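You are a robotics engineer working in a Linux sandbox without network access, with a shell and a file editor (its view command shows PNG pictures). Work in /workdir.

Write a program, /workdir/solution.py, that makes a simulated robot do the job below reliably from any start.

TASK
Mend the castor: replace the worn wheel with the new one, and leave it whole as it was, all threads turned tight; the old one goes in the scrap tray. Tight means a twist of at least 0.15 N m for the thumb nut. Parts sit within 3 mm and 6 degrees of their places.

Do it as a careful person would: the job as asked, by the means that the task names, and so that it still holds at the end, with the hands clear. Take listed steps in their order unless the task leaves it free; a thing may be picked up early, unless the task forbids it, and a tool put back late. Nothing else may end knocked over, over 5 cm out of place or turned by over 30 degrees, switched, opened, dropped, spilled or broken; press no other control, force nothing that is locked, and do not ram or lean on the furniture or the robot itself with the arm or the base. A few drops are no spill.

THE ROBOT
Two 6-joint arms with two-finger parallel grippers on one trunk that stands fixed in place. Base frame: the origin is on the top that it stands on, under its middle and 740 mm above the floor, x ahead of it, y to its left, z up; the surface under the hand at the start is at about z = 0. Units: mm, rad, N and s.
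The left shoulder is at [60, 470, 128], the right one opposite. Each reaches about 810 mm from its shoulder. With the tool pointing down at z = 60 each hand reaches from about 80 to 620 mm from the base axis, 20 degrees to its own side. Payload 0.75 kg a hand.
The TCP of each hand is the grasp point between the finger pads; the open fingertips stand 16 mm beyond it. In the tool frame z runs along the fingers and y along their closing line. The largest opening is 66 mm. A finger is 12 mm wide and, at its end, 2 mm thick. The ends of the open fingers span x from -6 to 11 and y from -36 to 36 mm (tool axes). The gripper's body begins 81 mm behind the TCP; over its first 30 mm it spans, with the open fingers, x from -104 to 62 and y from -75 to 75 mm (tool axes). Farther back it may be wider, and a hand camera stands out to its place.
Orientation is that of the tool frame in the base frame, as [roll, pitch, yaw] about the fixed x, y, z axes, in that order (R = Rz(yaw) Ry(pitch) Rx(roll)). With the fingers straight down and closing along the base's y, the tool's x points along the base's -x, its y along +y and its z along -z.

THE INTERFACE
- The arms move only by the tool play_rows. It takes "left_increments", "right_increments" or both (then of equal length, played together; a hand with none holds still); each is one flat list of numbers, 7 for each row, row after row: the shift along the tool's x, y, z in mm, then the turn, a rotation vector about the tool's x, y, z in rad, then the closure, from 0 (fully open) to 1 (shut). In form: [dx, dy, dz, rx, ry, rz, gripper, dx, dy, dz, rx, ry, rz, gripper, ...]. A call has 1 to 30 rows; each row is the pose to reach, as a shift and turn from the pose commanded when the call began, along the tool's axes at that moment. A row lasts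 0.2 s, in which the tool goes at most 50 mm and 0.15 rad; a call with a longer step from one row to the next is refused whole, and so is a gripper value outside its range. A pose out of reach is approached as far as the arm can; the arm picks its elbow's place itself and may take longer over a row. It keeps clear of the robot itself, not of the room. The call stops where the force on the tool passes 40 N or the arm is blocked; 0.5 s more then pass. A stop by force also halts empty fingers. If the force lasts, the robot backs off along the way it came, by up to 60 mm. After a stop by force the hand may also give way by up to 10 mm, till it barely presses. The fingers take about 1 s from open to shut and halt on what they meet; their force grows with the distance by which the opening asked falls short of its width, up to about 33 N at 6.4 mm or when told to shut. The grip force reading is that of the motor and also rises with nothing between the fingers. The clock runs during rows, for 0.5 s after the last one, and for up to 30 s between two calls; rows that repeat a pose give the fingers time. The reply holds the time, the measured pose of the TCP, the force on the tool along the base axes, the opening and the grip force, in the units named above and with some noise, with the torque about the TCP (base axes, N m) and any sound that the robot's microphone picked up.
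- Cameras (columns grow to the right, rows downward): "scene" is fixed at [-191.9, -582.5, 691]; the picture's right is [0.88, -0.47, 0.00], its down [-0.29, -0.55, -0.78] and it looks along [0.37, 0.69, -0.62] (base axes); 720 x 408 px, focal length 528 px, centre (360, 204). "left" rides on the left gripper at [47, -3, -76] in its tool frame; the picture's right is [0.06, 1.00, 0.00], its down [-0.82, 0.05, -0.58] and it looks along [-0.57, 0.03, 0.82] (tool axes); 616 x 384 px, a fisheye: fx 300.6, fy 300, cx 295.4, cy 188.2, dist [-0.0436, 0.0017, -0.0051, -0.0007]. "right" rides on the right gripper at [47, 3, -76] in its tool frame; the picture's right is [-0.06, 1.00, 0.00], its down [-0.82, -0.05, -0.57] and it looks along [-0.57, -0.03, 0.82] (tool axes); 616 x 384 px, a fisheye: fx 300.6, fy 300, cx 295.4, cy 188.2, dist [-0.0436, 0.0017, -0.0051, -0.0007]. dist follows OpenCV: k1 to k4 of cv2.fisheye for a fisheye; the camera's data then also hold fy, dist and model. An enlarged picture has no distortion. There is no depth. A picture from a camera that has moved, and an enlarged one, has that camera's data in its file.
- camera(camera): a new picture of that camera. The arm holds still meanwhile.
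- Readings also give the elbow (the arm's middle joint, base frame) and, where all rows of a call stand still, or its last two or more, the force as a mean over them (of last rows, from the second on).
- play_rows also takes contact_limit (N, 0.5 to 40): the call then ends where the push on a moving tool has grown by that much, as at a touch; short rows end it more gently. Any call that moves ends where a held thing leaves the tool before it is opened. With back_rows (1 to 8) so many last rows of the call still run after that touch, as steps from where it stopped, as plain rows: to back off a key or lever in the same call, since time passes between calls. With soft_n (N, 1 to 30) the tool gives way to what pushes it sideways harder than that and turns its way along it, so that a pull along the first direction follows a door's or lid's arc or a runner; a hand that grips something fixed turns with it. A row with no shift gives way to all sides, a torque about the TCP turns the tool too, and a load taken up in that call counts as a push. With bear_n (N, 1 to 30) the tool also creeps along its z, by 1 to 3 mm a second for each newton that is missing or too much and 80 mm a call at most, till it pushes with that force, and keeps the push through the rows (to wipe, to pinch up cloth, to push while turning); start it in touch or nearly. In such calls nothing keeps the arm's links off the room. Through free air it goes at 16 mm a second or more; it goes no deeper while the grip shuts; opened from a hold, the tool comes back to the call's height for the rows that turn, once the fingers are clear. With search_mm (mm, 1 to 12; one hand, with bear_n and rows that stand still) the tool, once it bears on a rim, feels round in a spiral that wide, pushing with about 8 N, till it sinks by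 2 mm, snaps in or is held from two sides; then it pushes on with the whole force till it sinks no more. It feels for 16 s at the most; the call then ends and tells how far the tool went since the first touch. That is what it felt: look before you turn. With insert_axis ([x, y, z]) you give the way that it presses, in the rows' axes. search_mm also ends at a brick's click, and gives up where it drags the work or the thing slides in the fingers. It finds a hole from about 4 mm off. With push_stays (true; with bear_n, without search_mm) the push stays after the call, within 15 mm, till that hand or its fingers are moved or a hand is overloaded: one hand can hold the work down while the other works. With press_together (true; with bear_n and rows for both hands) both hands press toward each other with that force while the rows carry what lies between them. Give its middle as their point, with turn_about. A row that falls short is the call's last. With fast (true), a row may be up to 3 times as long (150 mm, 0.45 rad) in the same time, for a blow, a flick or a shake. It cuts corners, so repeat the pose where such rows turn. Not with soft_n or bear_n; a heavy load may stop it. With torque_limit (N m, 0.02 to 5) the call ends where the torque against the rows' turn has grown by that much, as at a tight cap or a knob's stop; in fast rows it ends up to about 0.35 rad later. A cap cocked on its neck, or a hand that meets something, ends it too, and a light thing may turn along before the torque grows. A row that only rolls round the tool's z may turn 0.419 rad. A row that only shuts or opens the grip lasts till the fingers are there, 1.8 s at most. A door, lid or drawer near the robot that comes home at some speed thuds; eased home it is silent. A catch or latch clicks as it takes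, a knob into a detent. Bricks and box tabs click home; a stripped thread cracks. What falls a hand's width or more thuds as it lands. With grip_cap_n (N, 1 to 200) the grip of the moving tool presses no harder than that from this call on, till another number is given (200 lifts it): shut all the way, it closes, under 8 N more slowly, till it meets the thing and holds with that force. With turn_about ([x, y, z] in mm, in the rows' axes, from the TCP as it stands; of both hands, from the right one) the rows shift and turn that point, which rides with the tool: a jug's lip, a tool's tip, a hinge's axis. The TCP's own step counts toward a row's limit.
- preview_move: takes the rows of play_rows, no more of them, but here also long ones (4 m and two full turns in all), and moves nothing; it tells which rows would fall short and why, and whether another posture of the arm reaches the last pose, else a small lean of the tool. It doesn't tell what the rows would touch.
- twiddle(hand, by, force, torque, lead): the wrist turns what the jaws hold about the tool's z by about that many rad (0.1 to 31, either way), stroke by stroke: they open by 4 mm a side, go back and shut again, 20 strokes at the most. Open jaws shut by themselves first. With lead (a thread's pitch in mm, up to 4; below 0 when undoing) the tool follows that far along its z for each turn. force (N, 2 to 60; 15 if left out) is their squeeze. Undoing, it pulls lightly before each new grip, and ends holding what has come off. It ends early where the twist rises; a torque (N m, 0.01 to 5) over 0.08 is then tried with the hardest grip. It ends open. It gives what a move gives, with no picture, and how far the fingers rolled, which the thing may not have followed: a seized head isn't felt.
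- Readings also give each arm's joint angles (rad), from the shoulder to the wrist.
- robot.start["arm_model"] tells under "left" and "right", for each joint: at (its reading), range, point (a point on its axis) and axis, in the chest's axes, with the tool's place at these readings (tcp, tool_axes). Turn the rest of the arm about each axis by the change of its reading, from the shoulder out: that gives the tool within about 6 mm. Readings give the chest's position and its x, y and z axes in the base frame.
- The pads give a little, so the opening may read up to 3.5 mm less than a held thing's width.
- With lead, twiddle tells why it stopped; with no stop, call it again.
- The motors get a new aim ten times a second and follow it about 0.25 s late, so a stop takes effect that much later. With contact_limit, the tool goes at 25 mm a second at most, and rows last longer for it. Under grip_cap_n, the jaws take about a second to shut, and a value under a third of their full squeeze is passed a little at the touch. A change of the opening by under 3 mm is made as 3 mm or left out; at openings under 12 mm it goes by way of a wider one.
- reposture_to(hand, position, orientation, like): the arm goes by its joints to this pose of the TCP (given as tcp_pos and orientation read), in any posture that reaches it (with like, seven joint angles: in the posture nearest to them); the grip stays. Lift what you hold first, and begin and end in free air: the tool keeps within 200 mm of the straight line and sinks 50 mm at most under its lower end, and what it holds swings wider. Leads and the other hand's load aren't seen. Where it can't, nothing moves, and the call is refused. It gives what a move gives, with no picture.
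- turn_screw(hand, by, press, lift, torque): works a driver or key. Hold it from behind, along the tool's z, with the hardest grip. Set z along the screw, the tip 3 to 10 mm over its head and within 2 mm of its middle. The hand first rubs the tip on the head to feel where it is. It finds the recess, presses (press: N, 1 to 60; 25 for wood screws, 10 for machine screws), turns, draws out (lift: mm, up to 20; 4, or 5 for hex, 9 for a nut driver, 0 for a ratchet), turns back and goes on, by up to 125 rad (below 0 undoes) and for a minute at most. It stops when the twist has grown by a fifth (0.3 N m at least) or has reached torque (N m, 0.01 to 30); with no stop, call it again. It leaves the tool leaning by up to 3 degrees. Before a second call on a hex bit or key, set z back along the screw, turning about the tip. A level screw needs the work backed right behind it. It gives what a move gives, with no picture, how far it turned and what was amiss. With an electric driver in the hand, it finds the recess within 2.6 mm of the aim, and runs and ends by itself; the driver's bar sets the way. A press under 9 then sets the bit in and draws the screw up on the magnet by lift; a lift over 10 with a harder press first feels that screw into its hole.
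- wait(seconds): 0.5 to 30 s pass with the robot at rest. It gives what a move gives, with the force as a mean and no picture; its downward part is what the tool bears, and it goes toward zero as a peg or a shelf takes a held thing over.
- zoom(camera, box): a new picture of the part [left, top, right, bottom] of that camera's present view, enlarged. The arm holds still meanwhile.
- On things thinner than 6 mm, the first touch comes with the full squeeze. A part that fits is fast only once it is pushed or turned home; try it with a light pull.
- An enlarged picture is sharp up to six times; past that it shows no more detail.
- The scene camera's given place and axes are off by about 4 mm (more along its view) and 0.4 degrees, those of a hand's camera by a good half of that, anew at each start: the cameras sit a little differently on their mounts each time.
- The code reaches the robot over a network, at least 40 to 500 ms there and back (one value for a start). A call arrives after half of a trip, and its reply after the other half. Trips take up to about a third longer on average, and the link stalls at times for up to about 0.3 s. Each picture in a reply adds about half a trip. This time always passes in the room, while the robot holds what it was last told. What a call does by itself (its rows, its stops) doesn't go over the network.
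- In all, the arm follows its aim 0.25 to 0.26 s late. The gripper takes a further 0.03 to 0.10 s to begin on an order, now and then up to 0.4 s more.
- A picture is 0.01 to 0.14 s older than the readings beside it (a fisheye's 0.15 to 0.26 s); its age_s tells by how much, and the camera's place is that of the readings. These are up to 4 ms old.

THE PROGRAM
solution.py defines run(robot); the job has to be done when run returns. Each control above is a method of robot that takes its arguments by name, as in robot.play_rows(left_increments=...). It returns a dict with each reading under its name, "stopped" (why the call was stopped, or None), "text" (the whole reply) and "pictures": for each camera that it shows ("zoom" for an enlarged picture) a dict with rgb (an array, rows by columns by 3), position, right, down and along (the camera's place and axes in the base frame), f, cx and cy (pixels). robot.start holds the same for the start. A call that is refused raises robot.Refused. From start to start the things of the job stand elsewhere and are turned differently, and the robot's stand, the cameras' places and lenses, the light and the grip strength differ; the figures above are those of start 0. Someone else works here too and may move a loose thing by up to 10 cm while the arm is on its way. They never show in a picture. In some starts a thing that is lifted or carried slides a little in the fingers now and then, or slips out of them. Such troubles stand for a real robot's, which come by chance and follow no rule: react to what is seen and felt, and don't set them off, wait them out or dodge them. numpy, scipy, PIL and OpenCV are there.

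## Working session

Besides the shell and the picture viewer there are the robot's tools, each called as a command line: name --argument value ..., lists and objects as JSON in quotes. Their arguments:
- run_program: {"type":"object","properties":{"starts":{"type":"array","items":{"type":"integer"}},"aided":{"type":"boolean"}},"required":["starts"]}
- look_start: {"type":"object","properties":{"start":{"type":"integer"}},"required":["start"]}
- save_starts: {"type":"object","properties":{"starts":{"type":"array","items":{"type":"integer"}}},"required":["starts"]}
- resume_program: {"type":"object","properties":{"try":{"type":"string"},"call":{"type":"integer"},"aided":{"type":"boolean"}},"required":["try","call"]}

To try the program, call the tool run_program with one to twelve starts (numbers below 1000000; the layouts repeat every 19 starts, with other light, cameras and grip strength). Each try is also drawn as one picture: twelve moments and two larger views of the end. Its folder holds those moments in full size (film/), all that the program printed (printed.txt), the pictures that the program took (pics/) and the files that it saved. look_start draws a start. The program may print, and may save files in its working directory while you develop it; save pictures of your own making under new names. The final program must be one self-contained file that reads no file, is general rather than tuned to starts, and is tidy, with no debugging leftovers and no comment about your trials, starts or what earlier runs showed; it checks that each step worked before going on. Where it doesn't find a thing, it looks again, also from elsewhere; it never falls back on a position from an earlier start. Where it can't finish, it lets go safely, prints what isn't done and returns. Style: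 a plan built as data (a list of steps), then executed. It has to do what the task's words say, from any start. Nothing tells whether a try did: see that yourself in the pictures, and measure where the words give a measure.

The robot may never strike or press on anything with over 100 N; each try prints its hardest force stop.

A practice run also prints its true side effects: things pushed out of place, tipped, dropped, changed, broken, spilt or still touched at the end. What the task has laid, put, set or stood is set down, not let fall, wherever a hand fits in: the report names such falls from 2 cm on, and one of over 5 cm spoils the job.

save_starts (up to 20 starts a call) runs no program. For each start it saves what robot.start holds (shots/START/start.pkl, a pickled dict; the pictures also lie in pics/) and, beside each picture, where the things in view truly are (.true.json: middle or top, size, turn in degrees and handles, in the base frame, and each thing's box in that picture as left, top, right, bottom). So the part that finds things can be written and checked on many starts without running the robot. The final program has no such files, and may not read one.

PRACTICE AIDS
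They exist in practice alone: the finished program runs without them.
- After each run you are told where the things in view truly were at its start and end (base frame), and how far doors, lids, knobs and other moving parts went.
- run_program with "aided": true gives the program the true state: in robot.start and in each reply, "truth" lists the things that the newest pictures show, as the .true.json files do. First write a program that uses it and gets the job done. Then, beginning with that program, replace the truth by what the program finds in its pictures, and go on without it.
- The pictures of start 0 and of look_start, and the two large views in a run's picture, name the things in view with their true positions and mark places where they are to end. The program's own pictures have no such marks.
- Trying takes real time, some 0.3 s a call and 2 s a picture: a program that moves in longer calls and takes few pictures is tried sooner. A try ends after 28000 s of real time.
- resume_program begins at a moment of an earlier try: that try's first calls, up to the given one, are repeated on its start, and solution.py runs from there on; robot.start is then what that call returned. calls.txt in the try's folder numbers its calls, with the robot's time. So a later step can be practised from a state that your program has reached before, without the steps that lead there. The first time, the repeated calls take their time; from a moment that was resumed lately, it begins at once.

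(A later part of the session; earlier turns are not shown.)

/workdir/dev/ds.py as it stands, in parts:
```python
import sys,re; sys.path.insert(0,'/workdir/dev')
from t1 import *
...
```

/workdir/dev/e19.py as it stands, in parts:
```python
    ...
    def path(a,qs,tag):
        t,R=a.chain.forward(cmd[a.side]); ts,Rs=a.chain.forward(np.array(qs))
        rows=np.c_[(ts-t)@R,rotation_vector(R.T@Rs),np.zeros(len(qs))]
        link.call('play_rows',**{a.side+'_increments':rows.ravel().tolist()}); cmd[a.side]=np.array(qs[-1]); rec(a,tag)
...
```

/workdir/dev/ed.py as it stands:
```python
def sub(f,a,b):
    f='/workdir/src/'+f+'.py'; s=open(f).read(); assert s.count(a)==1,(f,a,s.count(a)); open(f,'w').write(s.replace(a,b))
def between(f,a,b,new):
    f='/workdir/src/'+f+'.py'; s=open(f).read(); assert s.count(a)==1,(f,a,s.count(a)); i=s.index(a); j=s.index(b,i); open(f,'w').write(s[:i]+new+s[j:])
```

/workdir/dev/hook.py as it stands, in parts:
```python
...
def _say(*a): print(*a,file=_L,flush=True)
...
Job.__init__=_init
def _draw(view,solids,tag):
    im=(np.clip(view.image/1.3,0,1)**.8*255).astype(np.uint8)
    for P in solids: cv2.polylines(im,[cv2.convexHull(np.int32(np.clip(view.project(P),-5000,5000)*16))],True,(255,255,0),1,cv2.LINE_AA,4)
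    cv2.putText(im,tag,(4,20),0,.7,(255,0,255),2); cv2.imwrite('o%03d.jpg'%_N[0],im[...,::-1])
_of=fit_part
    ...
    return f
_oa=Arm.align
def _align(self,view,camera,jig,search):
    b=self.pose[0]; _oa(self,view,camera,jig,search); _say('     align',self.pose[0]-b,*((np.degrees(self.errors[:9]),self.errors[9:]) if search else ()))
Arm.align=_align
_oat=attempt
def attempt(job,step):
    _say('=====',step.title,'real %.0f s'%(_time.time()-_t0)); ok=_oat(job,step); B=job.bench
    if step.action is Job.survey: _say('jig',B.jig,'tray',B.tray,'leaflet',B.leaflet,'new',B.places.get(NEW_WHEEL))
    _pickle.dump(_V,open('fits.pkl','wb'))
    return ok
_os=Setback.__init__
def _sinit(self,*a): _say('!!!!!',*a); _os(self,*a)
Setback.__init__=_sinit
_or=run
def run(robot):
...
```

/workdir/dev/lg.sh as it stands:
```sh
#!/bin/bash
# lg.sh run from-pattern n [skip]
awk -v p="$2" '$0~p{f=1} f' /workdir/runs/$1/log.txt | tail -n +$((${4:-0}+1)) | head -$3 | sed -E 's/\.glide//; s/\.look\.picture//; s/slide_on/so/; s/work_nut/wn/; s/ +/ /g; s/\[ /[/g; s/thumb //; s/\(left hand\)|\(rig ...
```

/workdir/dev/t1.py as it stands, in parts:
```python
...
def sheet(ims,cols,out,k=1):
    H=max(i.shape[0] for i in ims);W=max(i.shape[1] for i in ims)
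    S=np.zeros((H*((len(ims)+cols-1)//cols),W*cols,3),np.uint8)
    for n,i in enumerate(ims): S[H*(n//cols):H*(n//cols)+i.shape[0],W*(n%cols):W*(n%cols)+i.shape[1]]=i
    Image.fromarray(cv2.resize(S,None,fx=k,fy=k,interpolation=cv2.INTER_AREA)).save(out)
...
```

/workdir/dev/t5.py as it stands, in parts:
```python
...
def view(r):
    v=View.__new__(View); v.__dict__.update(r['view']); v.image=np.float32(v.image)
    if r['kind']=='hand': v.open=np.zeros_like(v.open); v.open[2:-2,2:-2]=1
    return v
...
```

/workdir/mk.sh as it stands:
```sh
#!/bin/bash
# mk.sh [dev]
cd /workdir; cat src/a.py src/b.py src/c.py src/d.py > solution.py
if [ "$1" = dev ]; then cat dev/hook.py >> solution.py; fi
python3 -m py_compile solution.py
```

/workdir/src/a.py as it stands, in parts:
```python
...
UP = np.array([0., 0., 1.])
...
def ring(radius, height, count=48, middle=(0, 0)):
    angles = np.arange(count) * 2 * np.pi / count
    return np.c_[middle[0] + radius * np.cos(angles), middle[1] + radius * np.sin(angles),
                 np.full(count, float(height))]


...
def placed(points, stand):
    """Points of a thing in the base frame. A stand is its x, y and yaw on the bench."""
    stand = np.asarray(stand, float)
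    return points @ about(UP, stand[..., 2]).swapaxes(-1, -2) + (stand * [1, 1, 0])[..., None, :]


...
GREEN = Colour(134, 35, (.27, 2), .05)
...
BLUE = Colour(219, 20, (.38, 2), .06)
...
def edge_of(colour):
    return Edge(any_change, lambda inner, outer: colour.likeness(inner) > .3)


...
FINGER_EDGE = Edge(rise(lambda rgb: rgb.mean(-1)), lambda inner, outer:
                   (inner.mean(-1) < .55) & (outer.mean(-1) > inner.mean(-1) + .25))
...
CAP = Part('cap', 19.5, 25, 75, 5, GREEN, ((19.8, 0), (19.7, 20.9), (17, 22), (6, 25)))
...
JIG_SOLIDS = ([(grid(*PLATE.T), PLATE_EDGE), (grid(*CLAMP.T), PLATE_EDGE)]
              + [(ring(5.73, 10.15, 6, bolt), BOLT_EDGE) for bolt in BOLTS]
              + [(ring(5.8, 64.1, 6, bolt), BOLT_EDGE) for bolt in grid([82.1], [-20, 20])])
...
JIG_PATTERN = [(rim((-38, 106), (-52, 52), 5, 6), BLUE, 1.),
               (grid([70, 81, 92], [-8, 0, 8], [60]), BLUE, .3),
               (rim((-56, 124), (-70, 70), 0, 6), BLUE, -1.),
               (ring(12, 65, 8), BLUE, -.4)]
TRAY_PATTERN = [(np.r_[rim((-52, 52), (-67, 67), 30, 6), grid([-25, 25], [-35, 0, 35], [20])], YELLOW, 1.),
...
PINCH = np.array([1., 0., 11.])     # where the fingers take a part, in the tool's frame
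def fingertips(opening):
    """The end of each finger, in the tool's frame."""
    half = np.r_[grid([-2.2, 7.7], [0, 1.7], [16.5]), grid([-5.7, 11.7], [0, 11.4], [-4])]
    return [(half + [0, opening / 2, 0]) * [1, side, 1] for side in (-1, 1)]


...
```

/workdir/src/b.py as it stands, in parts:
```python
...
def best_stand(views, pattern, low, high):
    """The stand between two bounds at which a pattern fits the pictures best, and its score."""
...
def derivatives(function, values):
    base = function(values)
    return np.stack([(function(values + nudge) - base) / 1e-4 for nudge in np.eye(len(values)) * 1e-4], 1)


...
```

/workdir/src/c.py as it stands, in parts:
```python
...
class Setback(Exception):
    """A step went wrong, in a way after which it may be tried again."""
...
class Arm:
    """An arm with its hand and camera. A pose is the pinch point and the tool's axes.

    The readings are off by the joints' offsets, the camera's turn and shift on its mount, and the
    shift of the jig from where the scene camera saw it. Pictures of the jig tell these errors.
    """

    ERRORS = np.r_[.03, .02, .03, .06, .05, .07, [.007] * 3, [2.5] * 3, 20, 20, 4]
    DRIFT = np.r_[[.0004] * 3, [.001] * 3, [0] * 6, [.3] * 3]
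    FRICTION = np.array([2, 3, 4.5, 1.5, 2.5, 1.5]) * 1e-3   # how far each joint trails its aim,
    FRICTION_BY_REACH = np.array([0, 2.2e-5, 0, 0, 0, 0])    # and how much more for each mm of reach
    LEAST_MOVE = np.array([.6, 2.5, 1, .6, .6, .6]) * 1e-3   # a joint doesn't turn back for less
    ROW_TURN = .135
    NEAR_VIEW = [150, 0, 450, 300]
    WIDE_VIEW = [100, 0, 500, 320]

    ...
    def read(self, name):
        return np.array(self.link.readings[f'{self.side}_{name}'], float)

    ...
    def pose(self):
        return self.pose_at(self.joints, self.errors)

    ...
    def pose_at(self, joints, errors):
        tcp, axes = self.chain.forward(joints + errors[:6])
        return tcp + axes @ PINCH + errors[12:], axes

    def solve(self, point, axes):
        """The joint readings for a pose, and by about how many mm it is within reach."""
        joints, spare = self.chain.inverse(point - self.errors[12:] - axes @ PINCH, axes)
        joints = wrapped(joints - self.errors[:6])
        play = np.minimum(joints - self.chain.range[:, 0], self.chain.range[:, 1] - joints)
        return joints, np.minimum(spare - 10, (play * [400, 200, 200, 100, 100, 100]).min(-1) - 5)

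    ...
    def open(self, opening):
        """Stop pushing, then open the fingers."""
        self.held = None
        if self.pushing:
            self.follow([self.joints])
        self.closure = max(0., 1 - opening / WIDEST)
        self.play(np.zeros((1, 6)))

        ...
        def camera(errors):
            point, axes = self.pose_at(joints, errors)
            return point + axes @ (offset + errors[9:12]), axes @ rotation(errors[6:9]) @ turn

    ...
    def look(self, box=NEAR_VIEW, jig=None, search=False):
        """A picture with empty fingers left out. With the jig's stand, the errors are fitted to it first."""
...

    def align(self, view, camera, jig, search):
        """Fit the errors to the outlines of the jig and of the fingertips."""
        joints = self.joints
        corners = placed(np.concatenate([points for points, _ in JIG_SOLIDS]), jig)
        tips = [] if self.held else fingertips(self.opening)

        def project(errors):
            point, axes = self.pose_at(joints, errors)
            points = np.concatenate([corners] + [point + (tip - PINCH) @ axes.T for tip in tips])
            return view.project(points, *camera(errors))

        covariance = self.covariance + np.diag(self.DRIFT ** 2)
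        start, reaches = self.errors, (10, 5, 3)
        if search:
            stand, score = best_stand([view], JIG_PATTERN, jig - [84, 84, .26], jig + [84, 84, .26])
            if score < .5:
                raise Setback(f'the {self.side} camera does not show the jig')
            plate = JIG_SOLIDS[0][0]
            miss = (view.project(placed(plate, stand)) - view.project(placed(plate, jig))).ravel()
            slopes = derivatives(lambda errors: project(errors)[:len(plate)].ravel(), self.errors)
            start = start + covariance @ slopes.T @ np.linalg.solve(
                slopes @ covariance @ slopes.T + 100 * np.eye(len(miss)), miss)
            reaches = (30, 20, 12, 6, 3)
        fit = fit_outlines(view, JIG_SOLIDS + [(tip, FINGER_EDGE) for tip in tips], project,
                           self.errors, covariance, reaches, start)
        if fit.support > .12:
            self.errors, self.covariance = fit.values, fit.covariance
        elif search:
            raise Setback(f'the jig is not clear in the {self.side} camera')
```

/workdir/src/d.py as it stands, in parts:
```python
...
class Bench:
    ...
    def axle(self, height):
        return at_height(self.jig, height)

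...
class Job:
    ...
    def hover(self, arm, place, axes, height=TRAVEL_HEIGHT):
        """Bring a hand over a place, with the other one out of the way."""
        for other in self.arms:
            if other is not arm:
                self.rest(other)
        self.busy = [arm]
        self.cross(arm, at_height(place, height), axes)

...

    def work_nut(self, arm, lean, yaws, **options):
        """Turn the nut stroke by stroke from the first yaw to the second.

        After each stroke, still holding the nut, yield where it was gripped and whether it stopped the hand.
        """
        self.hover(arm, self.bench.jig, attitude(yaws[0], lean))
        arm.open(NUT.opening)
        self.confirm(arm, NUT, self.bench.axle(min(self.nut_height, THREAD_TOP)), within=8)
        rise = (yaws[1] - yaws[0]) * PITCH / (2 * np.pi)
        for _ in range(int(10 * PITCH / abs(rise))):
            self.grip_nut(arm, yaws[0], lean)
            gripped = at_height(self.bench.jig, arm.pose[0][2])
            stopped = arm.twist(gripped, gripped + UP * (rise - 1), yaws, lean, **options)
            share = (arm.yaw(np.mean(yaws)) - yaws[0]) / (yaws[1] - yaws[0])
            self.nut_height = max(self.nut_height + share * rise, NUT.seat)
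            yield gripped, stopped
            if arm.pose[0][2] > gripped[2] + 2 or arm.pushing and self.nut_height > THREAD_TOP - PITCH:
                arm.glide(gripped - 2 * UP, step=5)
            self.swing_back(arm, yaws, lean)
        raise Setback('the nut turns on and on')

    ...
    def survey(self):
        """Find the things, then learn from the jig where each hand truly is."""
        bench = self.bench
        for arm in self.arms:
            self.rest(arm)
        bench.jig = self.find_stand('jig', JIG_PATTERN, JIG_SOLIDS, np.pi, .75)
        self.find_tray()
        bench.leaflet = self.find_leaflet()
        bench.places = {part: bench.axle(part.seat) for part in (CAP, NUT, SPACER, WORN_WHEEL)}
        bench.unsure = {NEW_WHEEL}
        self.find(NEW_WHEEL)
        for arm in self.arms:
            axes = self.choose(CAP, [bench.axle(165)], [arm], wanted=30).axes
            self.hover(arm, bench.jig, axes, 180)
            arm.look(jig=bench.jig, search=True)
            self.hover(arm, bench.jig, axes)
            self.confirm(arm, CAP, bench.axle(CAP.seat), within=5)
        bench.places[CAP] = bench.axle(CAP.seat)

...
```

```bash
cd /workdir && dev/lg.sh 027_start6 "put the cap on" 70 14; echo; dev/lg.sh 027_start14 "find the" 22; ls runs/027_start14
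```

```text
407 976s l fetch.take_hold.lift n12 [76.9 122.5 76.2] y0.01 t8.5 F[0 -2 -4] T0.05 w38.9 load[75.9 122.5 65.8] true[75 124 67 t0 y-90]
408 979s l fetch.take_hold.lift n12 [76.2 124.3 135.7] y0.01 t8.5 F[1 -1 -4] T-0.03 w38.9 load[75.2 124.3 125.3] true[75 125 127 t0 y-90]
409 983s l hover.cross n14 [-1. -0.3 133.1] y-0.01 t8.1 F[-2 6 -2] T-0.04 w38.9 load[-1.9 -0.4 122.6] true[-2 0 124 t1 y-91]
410 zoom so.centre
 align [0.2 0.6 0.1]
 fit cap from [-1.7 0.2 122.8] to [-2.1 0.4 123.5] tilt -0.4 sup 0.99 [((-2), (0), 124, 1)]
411 986s l so.centre.settle n7 [1.5 -0.1 117.6] y0.00 t8.8 F[0 1 2] T-0.01 w38.9 load[0.1 0.2 107.9] true[0 0 108 t1 y-91]
412 zoom so.centre
 align [-0.1 -0.2 0. ]
 fit cap from [0. -0. 107.9] to [0.3 0.1 107.8] tilt 0.6 sup 1.00 [((0), (0), 108, 1)]
413 989s l so.centre.settle n8 [0.7 -1.4 96.3] y0.00 t8.4 F[-1 0 2] T0.01 w38.9 load[-0.5 -1.1 86.5] true[0 -1 87 t0 y-91]
414 990s l so.centre.settle.trim n2 [0.5 1.1 93.3] y-0.00 t8.5 F[0 1 0] T0.00 w38.9 load[-0.7 1.4 83.5] true[0 2 84 t1 y-91]
415 991s l so.centre.settle n2 [-0.3 0.7 94.2] y-0.00 t8.7 F[-1 3 -1] T-0.04 w38.9 load[-1.6 1. 84.4] true[-1 1 84 t1 y-91]
416 992s l so.centre.settle n2 [1.8 -1.3 98.6] y0.00 t8.3 F[1 -2 -3] T-0.03 w38.9 load[0.6 -1.2 88.7] true[1 -1 89 t1 y-91]
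417 994s l so.centre.settle n2 [2.4 -0.2 95.2] y-0.00 t8.7 F[-2 7 -2] T0.01 w38.9 load[1.2 0. 85.4] true[1 0 86 t0 y-91]
418 995s l so.centre.settle.trim n2 [2.4 -0.3 95.3] y-0.00 t8.7 F[-2 5 -1] T0.02 w38.9 load[1.2 -0.1 85.5] true[1 0 86 t0 y-91]
419 996s l so.centre.settle.trim n2 [0.6 -0.6 95.6] y-0.00 t9.3 F[-2 5 -2] T-0.00 w38.9 load[-0.7 -0.4 85.8] true[0 0 86 t1 y-91]
420 zoom so.centre
 align [0.1 0.2 0.1]
 fit cap from [-0.7 -0.2 85.9] to [-0.3 -0.3 86. ] tilt 1.1 sup 1.00 [((0), (0), 86, 1)]
421 999s l so.centre.settle n5 [0.3 0.1 90. ] y-0.00 t8.5 F[1 -1 3] T-0.02 w38.9 load[-0.8 0.3 80.2] true[-1 1 80 t0 y-91]
422 1000s l so.centre.settle.trim n2 [0.2 0.2 89. ] y-0.00 t8.5 F[-1 4 0] T0.02 w38.9 load[-0.9 0.4 79.2] true[-1 1 79 t0 y-91]
423 1001s l so.centre.settle.trim n2 [1.1 0.5 88.5] y0.00 t8.3 F[0 0 1] T-0.00 w38.9 load[0.1 0.8 78.8] true[0 1 79 t1 y-91]
424 1003s l so.centre.settle.trim n2 [1.8 -1.4 88.3] y0.00 t8.2 F[0 -2 1] T-0.00 w38.9 load[0.8 -1.2 78.5] true[1 -1 79 t0 y-90]
425 1004s l so.centre.settle.trim n2 [0.9 -0.1 86.9] y0.01 t8.4 F[1 -3 0] T-0.00 w38.9 load[-0.1 0.1 77.2] true[0 0 77 t0 y-90]
426 1005s l so.centre.settle n2 [0.8 0.4 90.4] y-0.00 t8.6 F[-1 4 -2] T0.01 w38.9 load[-0.3 0.6 80.6] true[0 1 81 t1 y-91]
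427 1007s l so.centre.settle.trim n2 [1.5 -0.4 91. ] y-0.00 t8.7 F[-1 4 -1] T0.01 w38.9 load[0.3 -0.3 81.3] true[0 0 81 t0 y-91]
428 1009s l so.lower n6 [1.3 -0.7 85.8] y-0.01 t8.7 F[0 1 3] T-0.01 w38.9 load[0.2 -0.6 76. ] true[0 0 76 t0 y-91]
429 zoom so
 align [-0.1 -0.1 0. ]
 fit cap from [0.1 -0.7 76. ] to [0.2 -0.4 75.7] tilt 0.5 sup 1.00 [((0), (0), 76, 0)]
430 1010s l let_go.open n2 [1.2 -0.8 85.6] y-0.01 t8.7 F[0 1 3] T0.00 w38.9
431 1012s l let_go.open n1 [1.2 -0.8 85.6] y-0.01 t8.7 F[-1 1 0] T0.02 w54.9 |heard: snap
432 1014s l let_go.lift n8 [3.2 -1.2 137.2] y-0.00 t8.5 F[1 -1 -3] T0.02 w54.9
433 zoom let_go.confirm
 align [0. -0.1 0. ]
 fit cap from [0. 0. 75.] to [0.1 -0.2 76. ] tilt 0.0 sup 1.00 [((0), (0), 76, 0)]
===== press the cap home real 428 s
434 1017s l hover.cross n6 [-0.4 -1. 135. ] y-0.00 t8.5 F[0 2 1] T-0.00 w54.9
435 zoom look.picture
 align [-0.3 0.1 -0.1]
436 1019s l open n1 [-0.5 -0.6 134.4] y-0.00 t8.5 F[0 0 1] T0.00 w12.6
437 1021s l settle n6 [-1.1 0.9 113.4] y-0.00 t8.8 F[0 -1 2] T-0.00 w12.6
438 1023s l settle.trim n2 [-0.1 0.8 113.1] y0.00 t8.6 F[0 -1 2] T0.02 w12.6
439 1024s l n2 [0.6 -1.4 107.7] y0.00 t8.4 F[0 0 3] T0.01 w12.6
440 1025s l n2 [0.6 -1.4 104.9] y0.00 t8.5 F[1 0 7] T0.00 w12.6
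441 1026s l n2 [0.6 -1.5 104.7] y0.00 t8.5 F[1 2 16] T0.05 w12.9
442 1028s l n2 [0.7 -1.7 104.7] y0.00 t8.5 F[0 5 21] T0.04 w13.4
443 1030s l lift n6 [1.3 -1.1 135.1] y-0.00 t8.3 F[0 -2 -5] T-0.02 w12.6
444 1031s l open n1 [0.7 -0.6 135.8] y0.00 t8.2 F[0 -1 -3] T-0.00 w65.8
445 zoom confirm
 align [0.1 0. 0. ]
 fit cap from [0. 0. 75.] to [0.1 -0.3 76. ] tilt 0.0 sup 1.00 [((0), (0), 76, 0)]
===== take the hands clear real 434 s
446 1037s l rest.cross n21 [89.1 353.1 299.6] y0.00 t1.3 F[1 0 -4] T-0.01 w65.8

===== find the things real 0 s
1 5s l rest.cross n21 [228.9 382.6 299.5] y0.00 t0.8 F[4 -2 4] T0.03 w65.9
2 8s r rest.cross n12 [229.4 -380.2 299.9] y-0.00 t0.5 F[4 2 3] T-0.01 w65.9
3 camera find_stand.lookouts.scene
4 camera find_tray.find_stand.lookouts.scene
5 camera find_leaflet.lookouts.scene
6 camera find_leaflet.lookouts.scene
7 zoom find_leaflet.lookouts
8 camera find.near_and_far.lookouts.scene
 fit new wheel from [35.7 -101. 0. ] to [37.2 -100.6 0.1] tilt 0.0 sup 0.50 [((38), (-99), 0, 0)]
9 camera find.near_and_far.lookouts.scene
 fit new wheel from [35.9 -100.7 0. ] to [37.4 -100.3 0.1] tilt 0.0 sup 0.50 [((38), (-99), 0, 0)]
10 zoom find.near_and_far.lookouts
 fit new wheel from [34.8 -103.4 0. ] to [35.1 -103.2 0. ] tilt -0.0 sup 1.00 [((38), (-99), 0, 0)]
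11 16s l hover.cross n20 [1. 0.3 171.5] y-0.01 t1.1 F[-4 9 -4] T-0.01 w65.9
12 zoom look.picture
 align [21.9 15. -2.8] [-0.2 0.2 0.4 -3.8 1.3 -2.3 0.1 -0.1 0. ] [-1. -0.9 2.7 10.5 2.6 0.1]
13 19s l hover.cross n7 [1.4 -1.4 137. ] y0.01 t0.4 F[4 -10 2] T-0.05 w65.9
14 zoom confirm
 align [0.1 0.3 -0.2]
 fit cap from [0. 0. 75.] to [-3.5 -0.3 74. ] tilt 0.0 sup 0.17 [((0), (0), 75, 0)]
!!!!! the cap is not in view
calls.txt
film
film.png
fits.pkl
log.txt
o008.jpg
o009.jpg
o010.jpg
o014.jpg
o020.jpg
o021.jpg
o022.jpg
o026.jpg
o032.jpg
o033.jpg
o034.jpg
o038.jpg
pics
printed.txt
solution.py
```

```bash
cd /workdir && python3 -c "
import sys; sys.path.insert(0,'dev')
from t1 import *
import glob
fs=sorted(glob.glob('runs/027_start14/pics/*.png')); print([f.split('/')[-1] for f in fs][:14])
ims=[np.array(Image.open('runs/027_start14/o014.jpg'))]
for f in (fs[9+3-1],fs[9+3-2],fs[3]): ims.append(np.array(Image.open(f).convert('RGB')))
sheet(ims,2,'v/s.png',.8)"
```

```text
['000_left.png', '000_right.png', '000_scene.png', '004_scene.png', '005_scene.png', '006_scene.png', '007_scene.png', '008_zoom.png', '009_scene.png', '010_scene.png', '011_zoom.png', '014_zoom.png', '016_zoom.png', '019_scene.png']
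```

View /workdir/v/s.png

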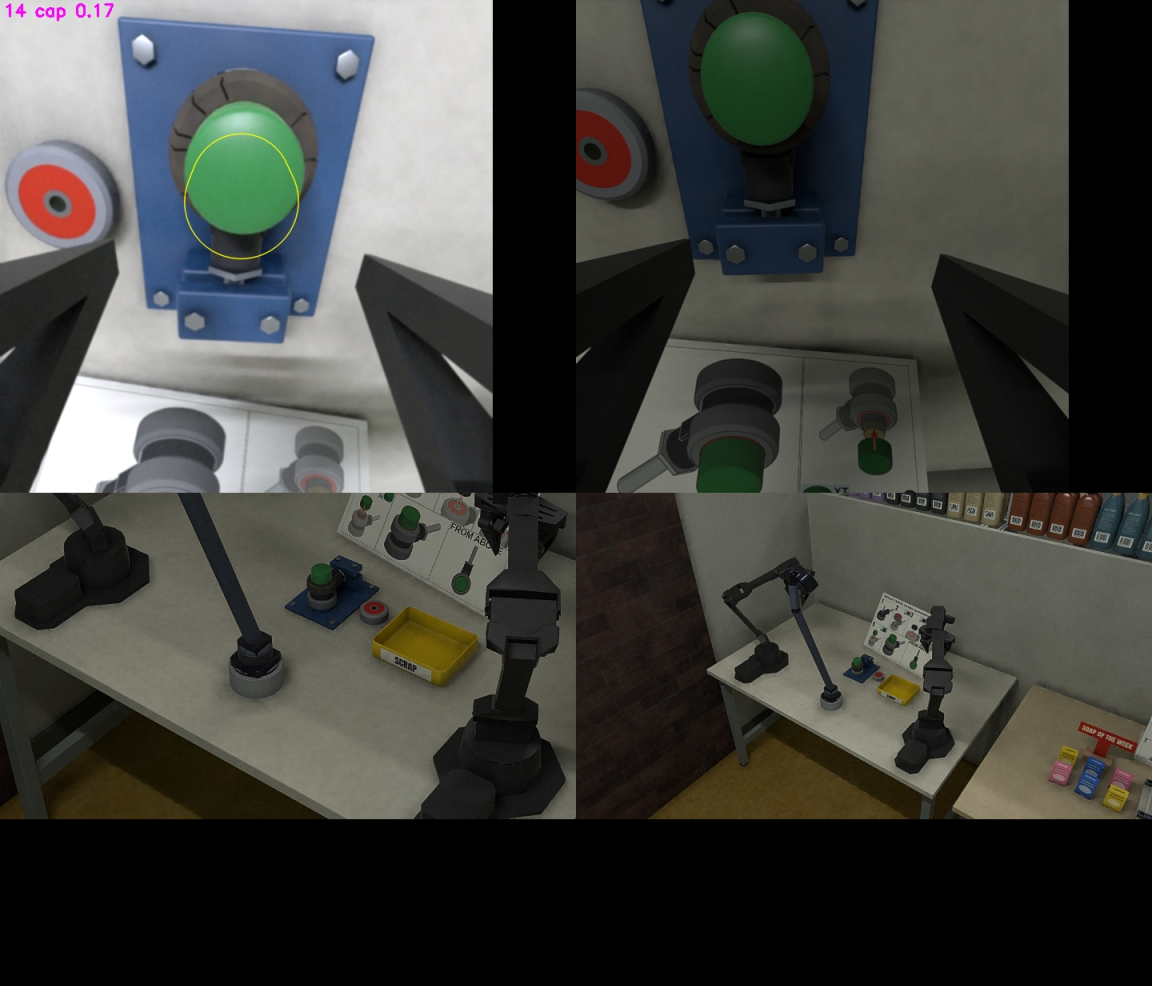

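```bash
cd /workdir && python3 - <<'EOF'
s=open('dev/hook.py').read()
a=s.index("_oa=Arm.align"); b=s.index("Arm.align=_align")
s=s[:a]+'''_oa=Arm.align
_ofo=fit_outlines; _LF=[None]
def fit_outlines(*a,**k):
    _LF[0]=_ofo(*a,**k); return _LF[0]
def _align(self,view,camera,jig,search):
    b=self.pose[0]
    try: _oa(self,view,camera,jig,search)
    finally:
        sup=_LF[0].support
        _say('     align',self.pose[0]-b,'sup %.2f'%sup,*((np.degrees(self.errors[:9]),self.errors[9:]) if search else ()))
        if search or sup<.3:
            view.position,view.axes=camera(self.errors); p,ax=self.pose
            _draw(view,[placed(P,jig) for P,_ in JIG_SOLIDS]+[p+(t-PINCH)@ax.T for t in fingertips(self.opening)],'%d align %.2f'%(_N[0],sup),'a')
'''+s[b:]
s=s.replace("def _draw(view,solids,tag):","def _draw(view,solids,tag,pre='o'):").replace("cv2.imwrite('o%03d.jpg'%_N[0]","cv2.imwrite(pre+'%03d.jpg'%_N[0]")
open('dev/hook.py','w').write(s)
EOF
./mk.sh dev
```

```text
(no output)
```

run_program --starts '[14]' --aided true

```text
start 14: the program ran to its end; ended at 55 s after 39 calls; force stops 0; side effects: none; picture: runs/028_start14/film.png
truly, at the start (base frame, mm): new wheel middle [278.0, -69.0, 11.0], turned -64.0 degrees; hub cap middle [240.0, 30.0, 87.0], turned -90.0 degrees; worn wheel middle [240.0, 30.0, 63.0], turned -90.0 degrees; scrap tray top [240.0, -210.0, 4.0], turned -90.0 degrees; scrap tray middle [240.0, -210.0, 20.0], turned -90.0 degrees; leaflet middle [527.0, -64.0, 133.0], turned -99.0 degrees
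truly, at the end (base frame, mm): new wheel middle [278.0, -69.0, 11.0], turned -64.0 degrees; hub cap middle [240.0, 30.0, 87.0], turned -90.0 degrees; worn wheel middle [240.0, 30.0, 63.0], turned -90.0 degrees; scrap tray top [240.0, -210.0, 4.0], turned -90.0 degrees; scrap tray middle [240.0, -210.0, 20.0], turned -90.0 degrees
Setback (find the things): the cap is not in view
Setback (find the things): the cap is not in view
Setback (find the things): the cap is not in view
Not done: find the things; take off the cap; undo the thumb nut; lay the thumb nut aside; take off the spacer; put the worn wheel in the scrap tray; fit the new wheel; fit the spacer; put the thumb nut on the axle; turn the thumb nut tight; put the cap on; press the cap home; take the hands clear
calls 39 robot time 54.6 real 29
```

```bash
cd /workdir && grep -E "align|^jig" runs/028_start14/log.txt | cut -c1-200; python3 -c "
import sys; sys.path.insert(0,'dev')
from t1 import *
fs=sorted(glob.glob('runs/028_start14/a*.jpg')); print(fs)
sheet([np.array(Image.open(f)) for f in fs[:4]],2,'v/s.png',.8)"
```

```text
     align [22.2 15.  -2.8] sup 0.50 [-0.2  0.2  0.4 -3.8  1.2 -2.3  0.1 -0.1  0. ] [-1.  -0.9  2.8 10.6  2.7  0.1]
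     align [ 0.1  0.4 -0.2] sup 0.38
     align [0.  0.2 0.2] sup 0.40 [ 0.4  0.1  0.4 -3.7  1.4 -1.7  0.2 -0.1  0. ] [-0.9 -0.8  2.7 15.8  4.8 -0.5]
     align [-0.1 -0.5 -0. ] sup 0.31
     align [-0.   0.3 -0.1] sup 0.40 [ 0.7  0.3 -0.1 -3.8  1.8 -1.4  0.2 -0.1 -0. ] [-1.  -0.9  2.7 17.7  6.2 -2.1]
     align [ 0.1  0.  -0. ] sup 0.41
jig [270.3  42.7   0. ] tray [ 268.9 -201.3   -0. ] leaflet [470.1 -34.4  -0.2] new [305.5 -60.5   0. ]
['runs/028_start14/a012.jpg', 'runs/028_start14/a024.jpg', 'runs/028_start14/a036.jpg']
```

View /workdir/v/s.png

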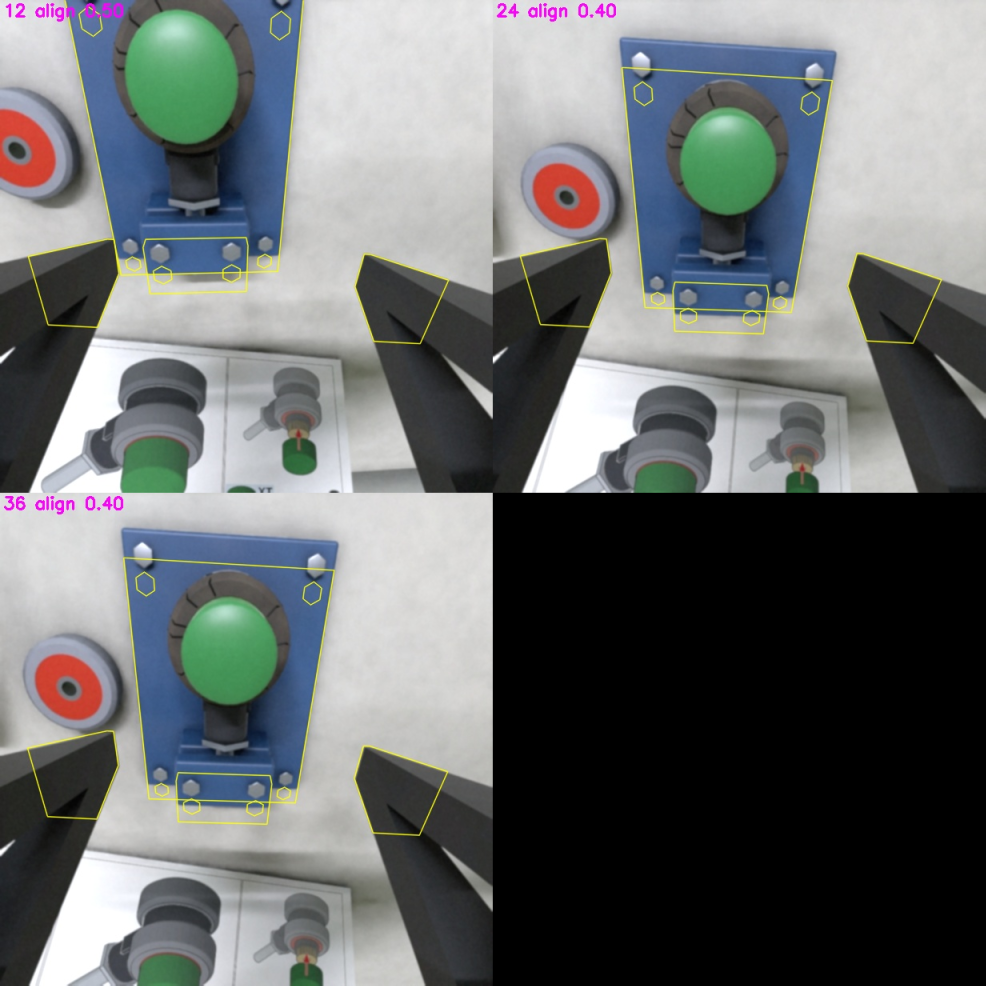

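```bash
cd /workdir && cat > /tmp/e3.py <<'EOF'
import sys; sys.path.insert(0,'/workdir/dev')
from ed import *
sub('a',"""               (ring(12, 65, 8), BLUE, -.4)]""","""               (ring(12, 65, 8), BLUE, -.4),
               (np.r_[ring(15, 92, 8), ring(7, 98, 4)], GREEN, .4)]""")
between('c',"    def align(self","            raise Setback(f'the jig is not clear",'''    def align(self, view, camera, jig, search):
        """Fit the errors to the outlines of the jig and of the fingertips.

        A search begins afresh, allows for large errors and needs the cap to be on the castor.
        """
        joints = self.joints
        solids = JIG_SOLIDS + [(CAP.outline + CAP.seat * UP, edge_of(GREEN))] * search
        corners = placed(np.concatenate([points for points, _ in solids]), jig)
        tips = [] if self.held else fingertips(self.opening)

        def project(errors):
            point, axes = self.pose_at(joints, errors)
            points = np.concatenate([corners] + [point + (tip - PINCH) @ axes.T for tip in tips])
            return view.project(points, *camera(errors))

        expected, covariance = self.errors, self.covariance + np.diag(self.DRIFT ** 2)
        start, reaches = self.errors, (10, 5, 3)
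        if search:
            stand, score = best_stand([view], JIG_PATTERN, jig - [84, 84, .26], jig + [84, 84, .26])
            if score < .7:
                raise Setback(f'the {self.side} camera does not show the jig')
            expected, covariance = np.zeros(len(self.ERRORS)), np.diag(self.ERRORS ** 2)
            plate = JIG_SOLIDS[0][0]
            miss = (view.project(placed(plate, stand)) - view.project(placed(plate, jig))).ravel()
            slopes = derivatives(lambda errors: project(errors)[:len(plate)].ravel(), self.errors)
            start = start + covariance @ slopes.T @ np.linalg.solve(
                slopes @ covariance @ slopes.T + 100 * np.eye(len(miss)), miss)
            reaches = (30, 20, 12, 6, 3)
        fit = fit_outlines(view, solids + [(tip, FINGER_EDGE) for tip in tips], project,
                           expected, covariance, reaches, start)
        if fit.support > .15:
            self.errors, self.covariance = fit.values, fit.covariance
        elif search:
''')
sub('c',"[2.5] * 3, 20, 20, 4]","[2.5] * 3, 25, 25, 4]")
sub('d',"""            self.hover(arm, bench.jig, axes, 180)
            arm.look(jig=bench.jig, search=True)
""","""            for height in (185, 165):
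                self.hover(arm, bench.jig, axes, height)
                arm.look(jig=bench.jig, search=True)
""")
sub('d',"bench.axle(165)","bench.axle(175)")
sub('d',"JIG_SOLIDS, np.pi, .75)","JIG_SOLIDS, np.pi, 1.)")
EOF
python3 /tmp/e3.py && ./mk.sh dev && python3 dev/t1.py | sed -E 's/\| tray.*//' | cut -c1-200 | head -19; python3 dev/t4.py | cut -c1-60 | head -19
```

```text
0 jig [-2.   -9.5  -0.01] 1.41 [-1.47 -7.3   0.  ] 0.38 
1 jig [6.  2.5 0. ] 1.62 [5.25 2.22 0.01] 0.37 
2 jig [ 8.    2.   -0.04] 1.58 [7.27 1.58 0.  ] 0.35 
3 jig [ 8.    3.6  -0.04] 1.58 [ 8.05  5.06 -0.  ] 0.51 
4 jig [10.75 -0.5   0.01] 1.57 [10.31 -2.74  0.  ] 0.24 
5 jig [10.   -2.   -0.04] 1.49 [ 7.8  -4.42 -0.01] 0.29 
6 jig [ 0.    0.   -0.02] 1.64 [-1.06 -0.55 -0.  ] 0.30 
7 jig [ 8.    0.   -0.02] 1.55 [8.09 0.78 0.  ] 0.29 
8 jig [2.   6.   0.02] 1.43 [2.15 8.17 0.  ] 0.35 
9 jig [-4.    2.   -0.01] 1.53 [-0.89  2.67 -0.01] 0.42 
10 jig [4.   6.   0.02] 1.49 [2.2  7.79 0.  ] 0.39 
11 jig [-2.    2.73 -0.02] 1.42 [-0.59  2.99 -0.  ] 0.38 
12 jig [4.67 6.67 0.04] 1.34 [8.56 9.52 0.01] 0.42 
13 jig [-6.    2.    0.07] 1.64 [-6.23  3.24 -0.  ] 0.82 
14 jig [26.67 10.67  0.02] 1.22 [29.96 12.21  0.02] 0.36 
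15 jig [ 2.33  4.67 -0.05] 1.59 [ 2.5   5.07 -0.01] 0.31 
16 jig [-8. -2.  0.] 1.66 [-7.24 -1.55 -0.  ] 0.67 
17 jig [ 6.    4.   -0.06] 1.63 [4.4  0.92 0.  ] 0.30 
18 jig [0.   0.   0.07] 1.63 [-4.29  4.09 -0.  ] 0.44 
0 cal l0.15/0.0(4) r0.15/-0.6(8) l0.00/0.0(0) >75,125(23) tu
1 cal l0.30/0.1(8) r0.45/-0.3(12) l0.30/0.0(8) >-50,125(21) 
2 cal l0.00/0.0(0) r0.45/-1.2(14) l0.00/0.0(0) >0,125(12) tu
3 cal l0.15/1.1(6) r0.00/0.0(0) r0.00/0.0(0) >125,-125(18) t
4 cal l0.15/1.1(6) r0.00/0.0(0) l0.00/0.0(0) >0,125(12) turn
5 cal l0.45/0.3(14) r0.60/-0.3(51) l0.45/0.0(11) >0,125(24) 
6 cal l0.30/0.1(8) r0.45/-0.3(12) r0.30/0.0(8) >125,-125(28)
7 cal l0.30/0.1(8) r0.45/-0.3(12) l0.30/0.0(8) >0,125(20) tu
8 cal l0.60/1.6(22) r0.00/0.0(0) r0.00/0.0(0) >-125,-50(14) 
9 cal l0.45/0.1(12) r0.30/-0.3(11) l0.30/0.0(8) >50,125(25) 
10 cal l0.15/1.1(6) r0.00/0.0(0) l0.00/0.0(0) >0,125(12) tur
11 cal l0.15/0.4(5) r0.15/0.0(4) l0.15/0.0(4) >0,125(16) tur
12 cal l0.00/0.0(0) r0.30/-1.3(10) l0.00/0.0(0) >0,125(12) t
13 cal l0.00/0.0(0) r0.45/-0.9(13) l0.15/0.0(4) >-75,125(18)
14 cal l0.00/0.0(0) r0.15/-1.3(6) l0.00/0.0(0) >0,125(12) tu
15 cal l0.15/1.1(6) r0.00/0.0(0) l0.00/0.0(0) >0,125(12) tur
16 cal l0.30/0.1(8) r0.45/-0.3(12) l0.30/0.0(8) >0,125(20) t
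17 cal l0.45/1.5(14) r0.00/0.0(0) r0.00/0.0(0) >-125,-50(14)
18 cal l0.45/1.1(13) r0.00/0.0(0) r0.00/0.0(0) >125,-125(20)
```

```bash
cd /workdir && tail -5 runs/027_start6/calls.txt | cut -c1-200; cp solution.py /tmp/keep.py; cat > solution.py <<'EOF'
import numpy as np
from scipy.spatial.transform import Rotation
def run(robot):
    r=robot.wait(seconds=.5)
    R=Rotation.from_euler('xyz',r['left_orientation']).as_matrix()
    def go(dz,g,n=4):
        rows=[[*(R.T@[0,0,dz*(k+1)/n]),0,0,0,g] for k in range(n)]+[[*(R.T@[0,0,dz]),0,0,0,g]]*3
        r=robot.play_rows(left_increments=[float(x) for row in rows for x in row])
        print(dz,r['left_tcp_pos'],r['left_wrist_force'],r['left_gripper_width'],[l for l in r['text'].splitlines() if l.startswith('heard')],[(t['centre'],t['foot_top_z']) for t in r.get('truth') or [] if t['name']=='hub cap' and 'centre' in t])
    go(-53,0,10); go(0,1,5)
    for k in range(12): go(2.5,1,2)
EOF
```

```text
442 1027.6 s play_rows
443 1029.7 s play_rows
444 1031.3 s play_rows
445 1031.7 s zoom
446 1037.0 s play_rows
```

resume_program --try "027_start6" --call 445 --aided true

```text
start 6: the program ran to its end; ended at 1062 s after 15 calls; force stops 0; side effects: castor hubcap is still touched; picture: runs/029_start6/film.png
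truly, at the start (base frame, mm): new wheel middle [124.0, 211.0, 11.0], turned 132.0 degrees; hub cap middle [140.0, 30.0, 87.0], turned -90.0 degrees; worn wheel middle [140.0, 30.0, 63.0], turned -90.0 degrees; scrap tray top [140.0, -210.0, 4.0], turned -90.0 degrees; leaflet middle [444.0, 54.0, 133.0], turned -84.0 degrees; scrap tray middle [140.0, -210.0, 20.0], turned -90.0 degrees
truly, at the end (base frame, mm): new wheel middle [140.0, 30.0, 63.0], turned 131.0 degrees; spacer middle [141.0, 30.0, 78.0], turned -114.0 degrees; thumb nut middle [140.0, 30.0, 88.0], turned -35.0 degrees; hub cap middle [139.0, 30.0, 104.0], turned -92.0 degrees; worn wheel middle [142.0, -209.0, 15.0], turned -90.0 degrees; scrap tray top [140.0, -210.0, 4.0], turned -90.0 degrees; scrap tray middle [140.0, -210.0, 20.0], turned -90.0 degrees; leaflet middle [444.0, 54.0, 133.0], turned -84.0 degrees
-53 [145.8, 34.0, 115.5] [0.6, 0.0, 2.4] 65.8 [] [([140.0, 30.0, 89.0], [76.0, 101.0])]
0 [145.3, 36.0, 114.3] [-0.5, 6.7, 5.6] 38.9 [] [([140.0, 30.0, 89.0], [76.0, 101.0])]
2.5 [145.3, 36.0, 114.3] [-1.6, 7.0, 3.3] 38.9 [] [([140.0, 30.0, 89.0], [76.0, 101.0])]
2.5 [145.2, 36.0, 114.4] [-2.1, 7.7, -1.0] 38.9 [] [([140.0, 30.0, 89.0], [76.0, 101.0])]
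2.5 [145.3, 36.0, 114.4] [-0.8, 5.1, -4.2] 38.9 [] [([140.0, 30.0, 89.0], [76.0, 101.0])]
2.5 [145.2, 36.0, 114.4] [-1.1, 4.6, -7.7] 38.9 [] [([140.0, 30.0, 89.0], [76.0, 101.0])]
2.5 [145.0, 35.7, 117.2] [-0.8, 2.0, -3.0] 38.9 ['heard: pop'] [([140.0, 29.0, 91.0], [79.0, 104.0])]
2.5 [144.8, 35.7, 118.4] [-0.6, 2.1, -2.0] 38.9 [] [([140.0, 29.0, 93.0], [80.0, 105.0])]
2.5 [144.8, 35.8, 120.7] [-0.3, 0.8, -3.0] 38.9 [] [([140.0, 29.0, 95.0], [82.0, 107.0])]
2.5 [144.8, 35.6, 122.4] [0.2, 0.7, -3.1] 38.9 [] [([139.0, 29.0, 97.0], [84.0, 109.0])]
2.5 [144.6, 35.7, 124.6] [0.3, 0.4, -3.0] 38.9 [] [([139.0, 29.0, 99.0], [86.0, 112.0])]
2.5 [144.8, 35.6, 126.8] [0.1, -0.2, -3.0] 38.9 [] [([139.0, 29.0, 101.0], [88.0, 114.0])]
2.5 [144.6, 35.3, 129.1] [0.2, -0.9, -2.9] 38.9 [] [([139.0, 29.0, 103.0], [90.0, 116.0])]
2.5 [144.5, 35.8, 130.5] [-0.3, -0.9, -4.6] 38.9 [] [([139.0, 30.0, 104.0], [91.0, 117.0])]
```

```bash
cd /workdir && for r in 027_start6 027_start15; do awk '/turn the thumb nut tight/{f=1} /put the cap on/{f=0} f' runs/$r/log.txt | tail -22 | sed -E 's/ +/ /g; s/\[ /[/g; s/\.glide//; s/work_nut/wn/' | cut -c1-170; echo; done
```

```text
376 916s l wn.swing_back.open n2 [-0.1 -0.7 91.9] y-1.03 t17.1 F[2 0 6] T0.00 w23.8 true[0 0 83 t0 y83]
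377 917s l wn.swing_back.open n1 [-0.4 -0.8 91.7] y-1.03 t17.1 F[0 0 2] T0.00 w40.9 true[0 0 83 t0 y83]
378 922s l wn.swing_back.twist n22 [-1.1 0.8 91.5] y1.52 t17.3 F[2 -6 -1] T0.02 w40.9 true[0 0 83 t0 y83]
379 924s l wn.grip_nut.settle.trim n2 [-1.2 0.8 91.6] y1.52 t17.3 F[1 -4 -2] T-0.00 w40.9 true[0 0 83 t0 y83]
380 925s l wn.grip_nut.settle.trim n2 [0.4 1. 91.4] y1.53 t17.2 F[2 -4 -1] T0.01 w40.9 true[0 0 83 t0 y83]
381 926s l wn.grip_nut.settle.trim n2 [0.1 0.8 91.6] y1.53 t17.3 F[0 0 -2] T-0.04 w40.9 true[0 0 83 t0 y83]
382 928s l wn.grip_nut.shut n1 [-0.5 -1.9 92.5] y1.53 t18.1 F[2 -6 0] T0.02 w23.8 true[0 0 83 t0 y84]
383 934s l wn.twist n22 [-1.3 0.2 91.8] y-0.45 t17.9 F[2 -6 6] T-0.21 w23.8 true[0 0 82 t0 y-25] STOP 17 (left hand): the torque grew by the amount asked; the commanded p
384 935s l nip_up.swing_back.open n2 [-1.3 0.3 91.8] y-0.45 t17.9 F[3 -5 6] T-0.24 w23.8
385 937s l nip_up.swing_back.open n1 [-1.2 -0.1 91.6] y-0.42 t17.9 F[2 -2 1] T-0.02 w40.6
386 941s l nip_up.swing_back.twist n18 [-0.2 0.1 92. ] y1.54 t16.9 F[2 -4 0] T0.03 w40.6
387 942s l nip_up.grip_nut.settle n2 [0.1 -0.3 91.3] y1.53 t17.3 F[1 -7 0] T-0.05 w40.6 true[0 0 82 t0 y-26]
388 944s l nip_up.grip_nut.shut n1 [-0.3 -0.6 91.4] y1.52 t17.6 F[0 -7 0] T0.01 w24.1 true[0 0 82 t0 y-26]
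389 945s l nip_up n2 [-0.4 -0.4 91.3] y1.44 t17.2 F[-2 4 2] T0.14 w23.8
390 946s l nip_up n2 [-0.4 -0.3 91.1] y1.34 t17.3 F[-2 5 2] T0.19 w23.8
391 948s l nip_up n2 [-0.5 -0.3 91.1] y1.26 t17.4 F[-2 3 0] T0.35 w23.8
392 949s l open n2 [-0.4 -0.4 91.1] y1.26 t17.4 F[-2 4 3] T-0.02 w23.8
393 950s l open n1 [0.2 -0.2 90.8] y1.26 t17.2 F[-1 3 0] T0.03 w40.9
394 952s l lift n7 [0.6 0.2 133.9] y1.26 t17.1 F[1 -2 -4] T0.01 w40.9
395 zoom confirm.look.picture
 align [0. -0.4 -0. ]
 fit thumb nut from [0. 0. 82.] to [0.2 -0.3 84.2] tilt -0.0 sup 0.97 [((0), (0), 82, 0)]

271 538s l wn.grip_nut.shut n1 [-0.2 -0.2 93.6] y1.68 t0.2 F[0 1 6] T-0.02 w23.6 true[0 0 84 t0 y-47]
272 542s l wn.twist n13 [-0.4 -0.2 92.5] y-2.71 t0.4 F[-2 1 6] T0.01 w23.6 true[0 0 83 t0 y61]
273 543s l wn.swing_back.open n1 [-0.1 0.1 90.3] y-2.72 t0.2 F[-1 4 1] T0.00 w40.8 true[0 0 83 t0 y61]
274 547s l wn.swing_back.twist n13 [-0.5 -0.4 88.3] y1.67 t0.3 F[-1 2 0] T-0.03 w40.8 true[0 0 83 t0 y61]
275 548s l wn.grip_nut.settle n2 [-0.4 -0. 91. ] y1.68 t0.4 F[3 -9 0] T-0.03 w40.8 true[0 0 83 t0 y61]
276 549s l wn.grip_nut.shut n1 [-0.3 0.5 91.3] y1.68 t0.4 F[0 0 -2] T0.01 w23.8 true[0 0 83 t0 y61]
277 553s l wn.twist n13 [-0.2 0.5 91.1] y-1.59 t0.4 F[-1 7 0] T-0.28 w23.8 true[0 0 82 t0 y-127] STOP 12 (left hand): the torque grew by the amount asked; the commanded p
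278 554s l nip_up.swing_back.open n1 [-0.2 0.4 91.2] y-1.55 t0.4 F[-1 4 -1] T0.00 w40.8
279 557s l nip_up.swing_back.twist n11 [0.4 -2.3 91.9] y1.68 t0.5 F[-1 2 0] T0.01 w40.8
280 558s l nip_up.grip_nut.settle.trim n2 [0.9 -1.8 91.9] y1.71 t0.4 F[1 -3 0] T0.02 w40.8 true[0 0 82 t0 y-127]
281 559s l nip_up.grip_nut.settle n2 [-0.4 1. 90.1] y1.69 t0.4 F[1 -4 1] T-0.01 w40.8 true[0 0 82 t0 y-127]
282 560s l nip_up.grip_nut.settle.trim n2 [-0.3 0.8 89.8] y1.68 t0.3 F[0 0 0] T-0.01 w40.8 true[0 0 82 t0 y-127]
283 562s l nip_up.grip_nut.shut n1 [-0.5 0.7 89.8] y1.68 t0.4 F[-1 1 0] T0.00 w24.4 true[0 0 82 t0 y-127]
284 563s l nip_up n2 [-0.2 -0.3 89.7] y1.59 t0.1 F[2 -8 -5] T0.09 w23.8
285 564s l nip_up n2 [-0.1 -0. 89.8] y1.51 t0.1 F[-1 3 -11] T0.29 w23.6
286 566s l nip_up n2 [-0.1 -0.3 89.8] y1.43 t0.1 F[-1 2 -10] T0.44 w23.8
287 567s l open n2 [-0.1 -0.3 89.8] y1.43 t0.1 F[-2 6 -11] T0.01 w23.8
288 568s l open n1 [0.4 -1.6 92.1] y1.43 t0.5 F[1 -4 -2] T-0.02 w40.8
289 570s l lift n7 [1. -3. 132.9] y1.43 t0.5 F[1 -1 -4] T-0.02 w40.8
290 zoom confirm.look.picture
 align [-0. -0.1 -0.3]
 fit thumb nut from [0. 0. 82.] to [0.1 -0.9 83. ] tilt 0.0 sup 0.99 [((0), (0), 82, 0)]
```

```bash
cd /workdir && cat > solution.py <<'EOF'
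import numpy as np
from scipy.spatial.transform import Rotation
def run(robot):
    def go(a,g):
        r=robot.play_rows(left_increments=[0,0,0,0,0,a,g]*3)
        R=Rotation.from_euler('xyz',r['left_orientation']).as_matrix()
        print(a,'roll %.3f'%r['left_joint angles'][-1],'T %.2f'%(-np.array(r['left_moment'])@R[:,2]),r['left_gripper_width'],[l for l in r['text'].splitlines() if l.startswith('heard')],[(t['yaw'],t['foot_top_z']) for t in r.get('truth') or [] if t['name']=='thumb nut' and 'centre' in t])
    go(0,1); go(0,.4); go(0,.4); go(0,1); go(0,1)
    for k in range(16): go(-.04,1)
EOF
```

```text
(no output)
```

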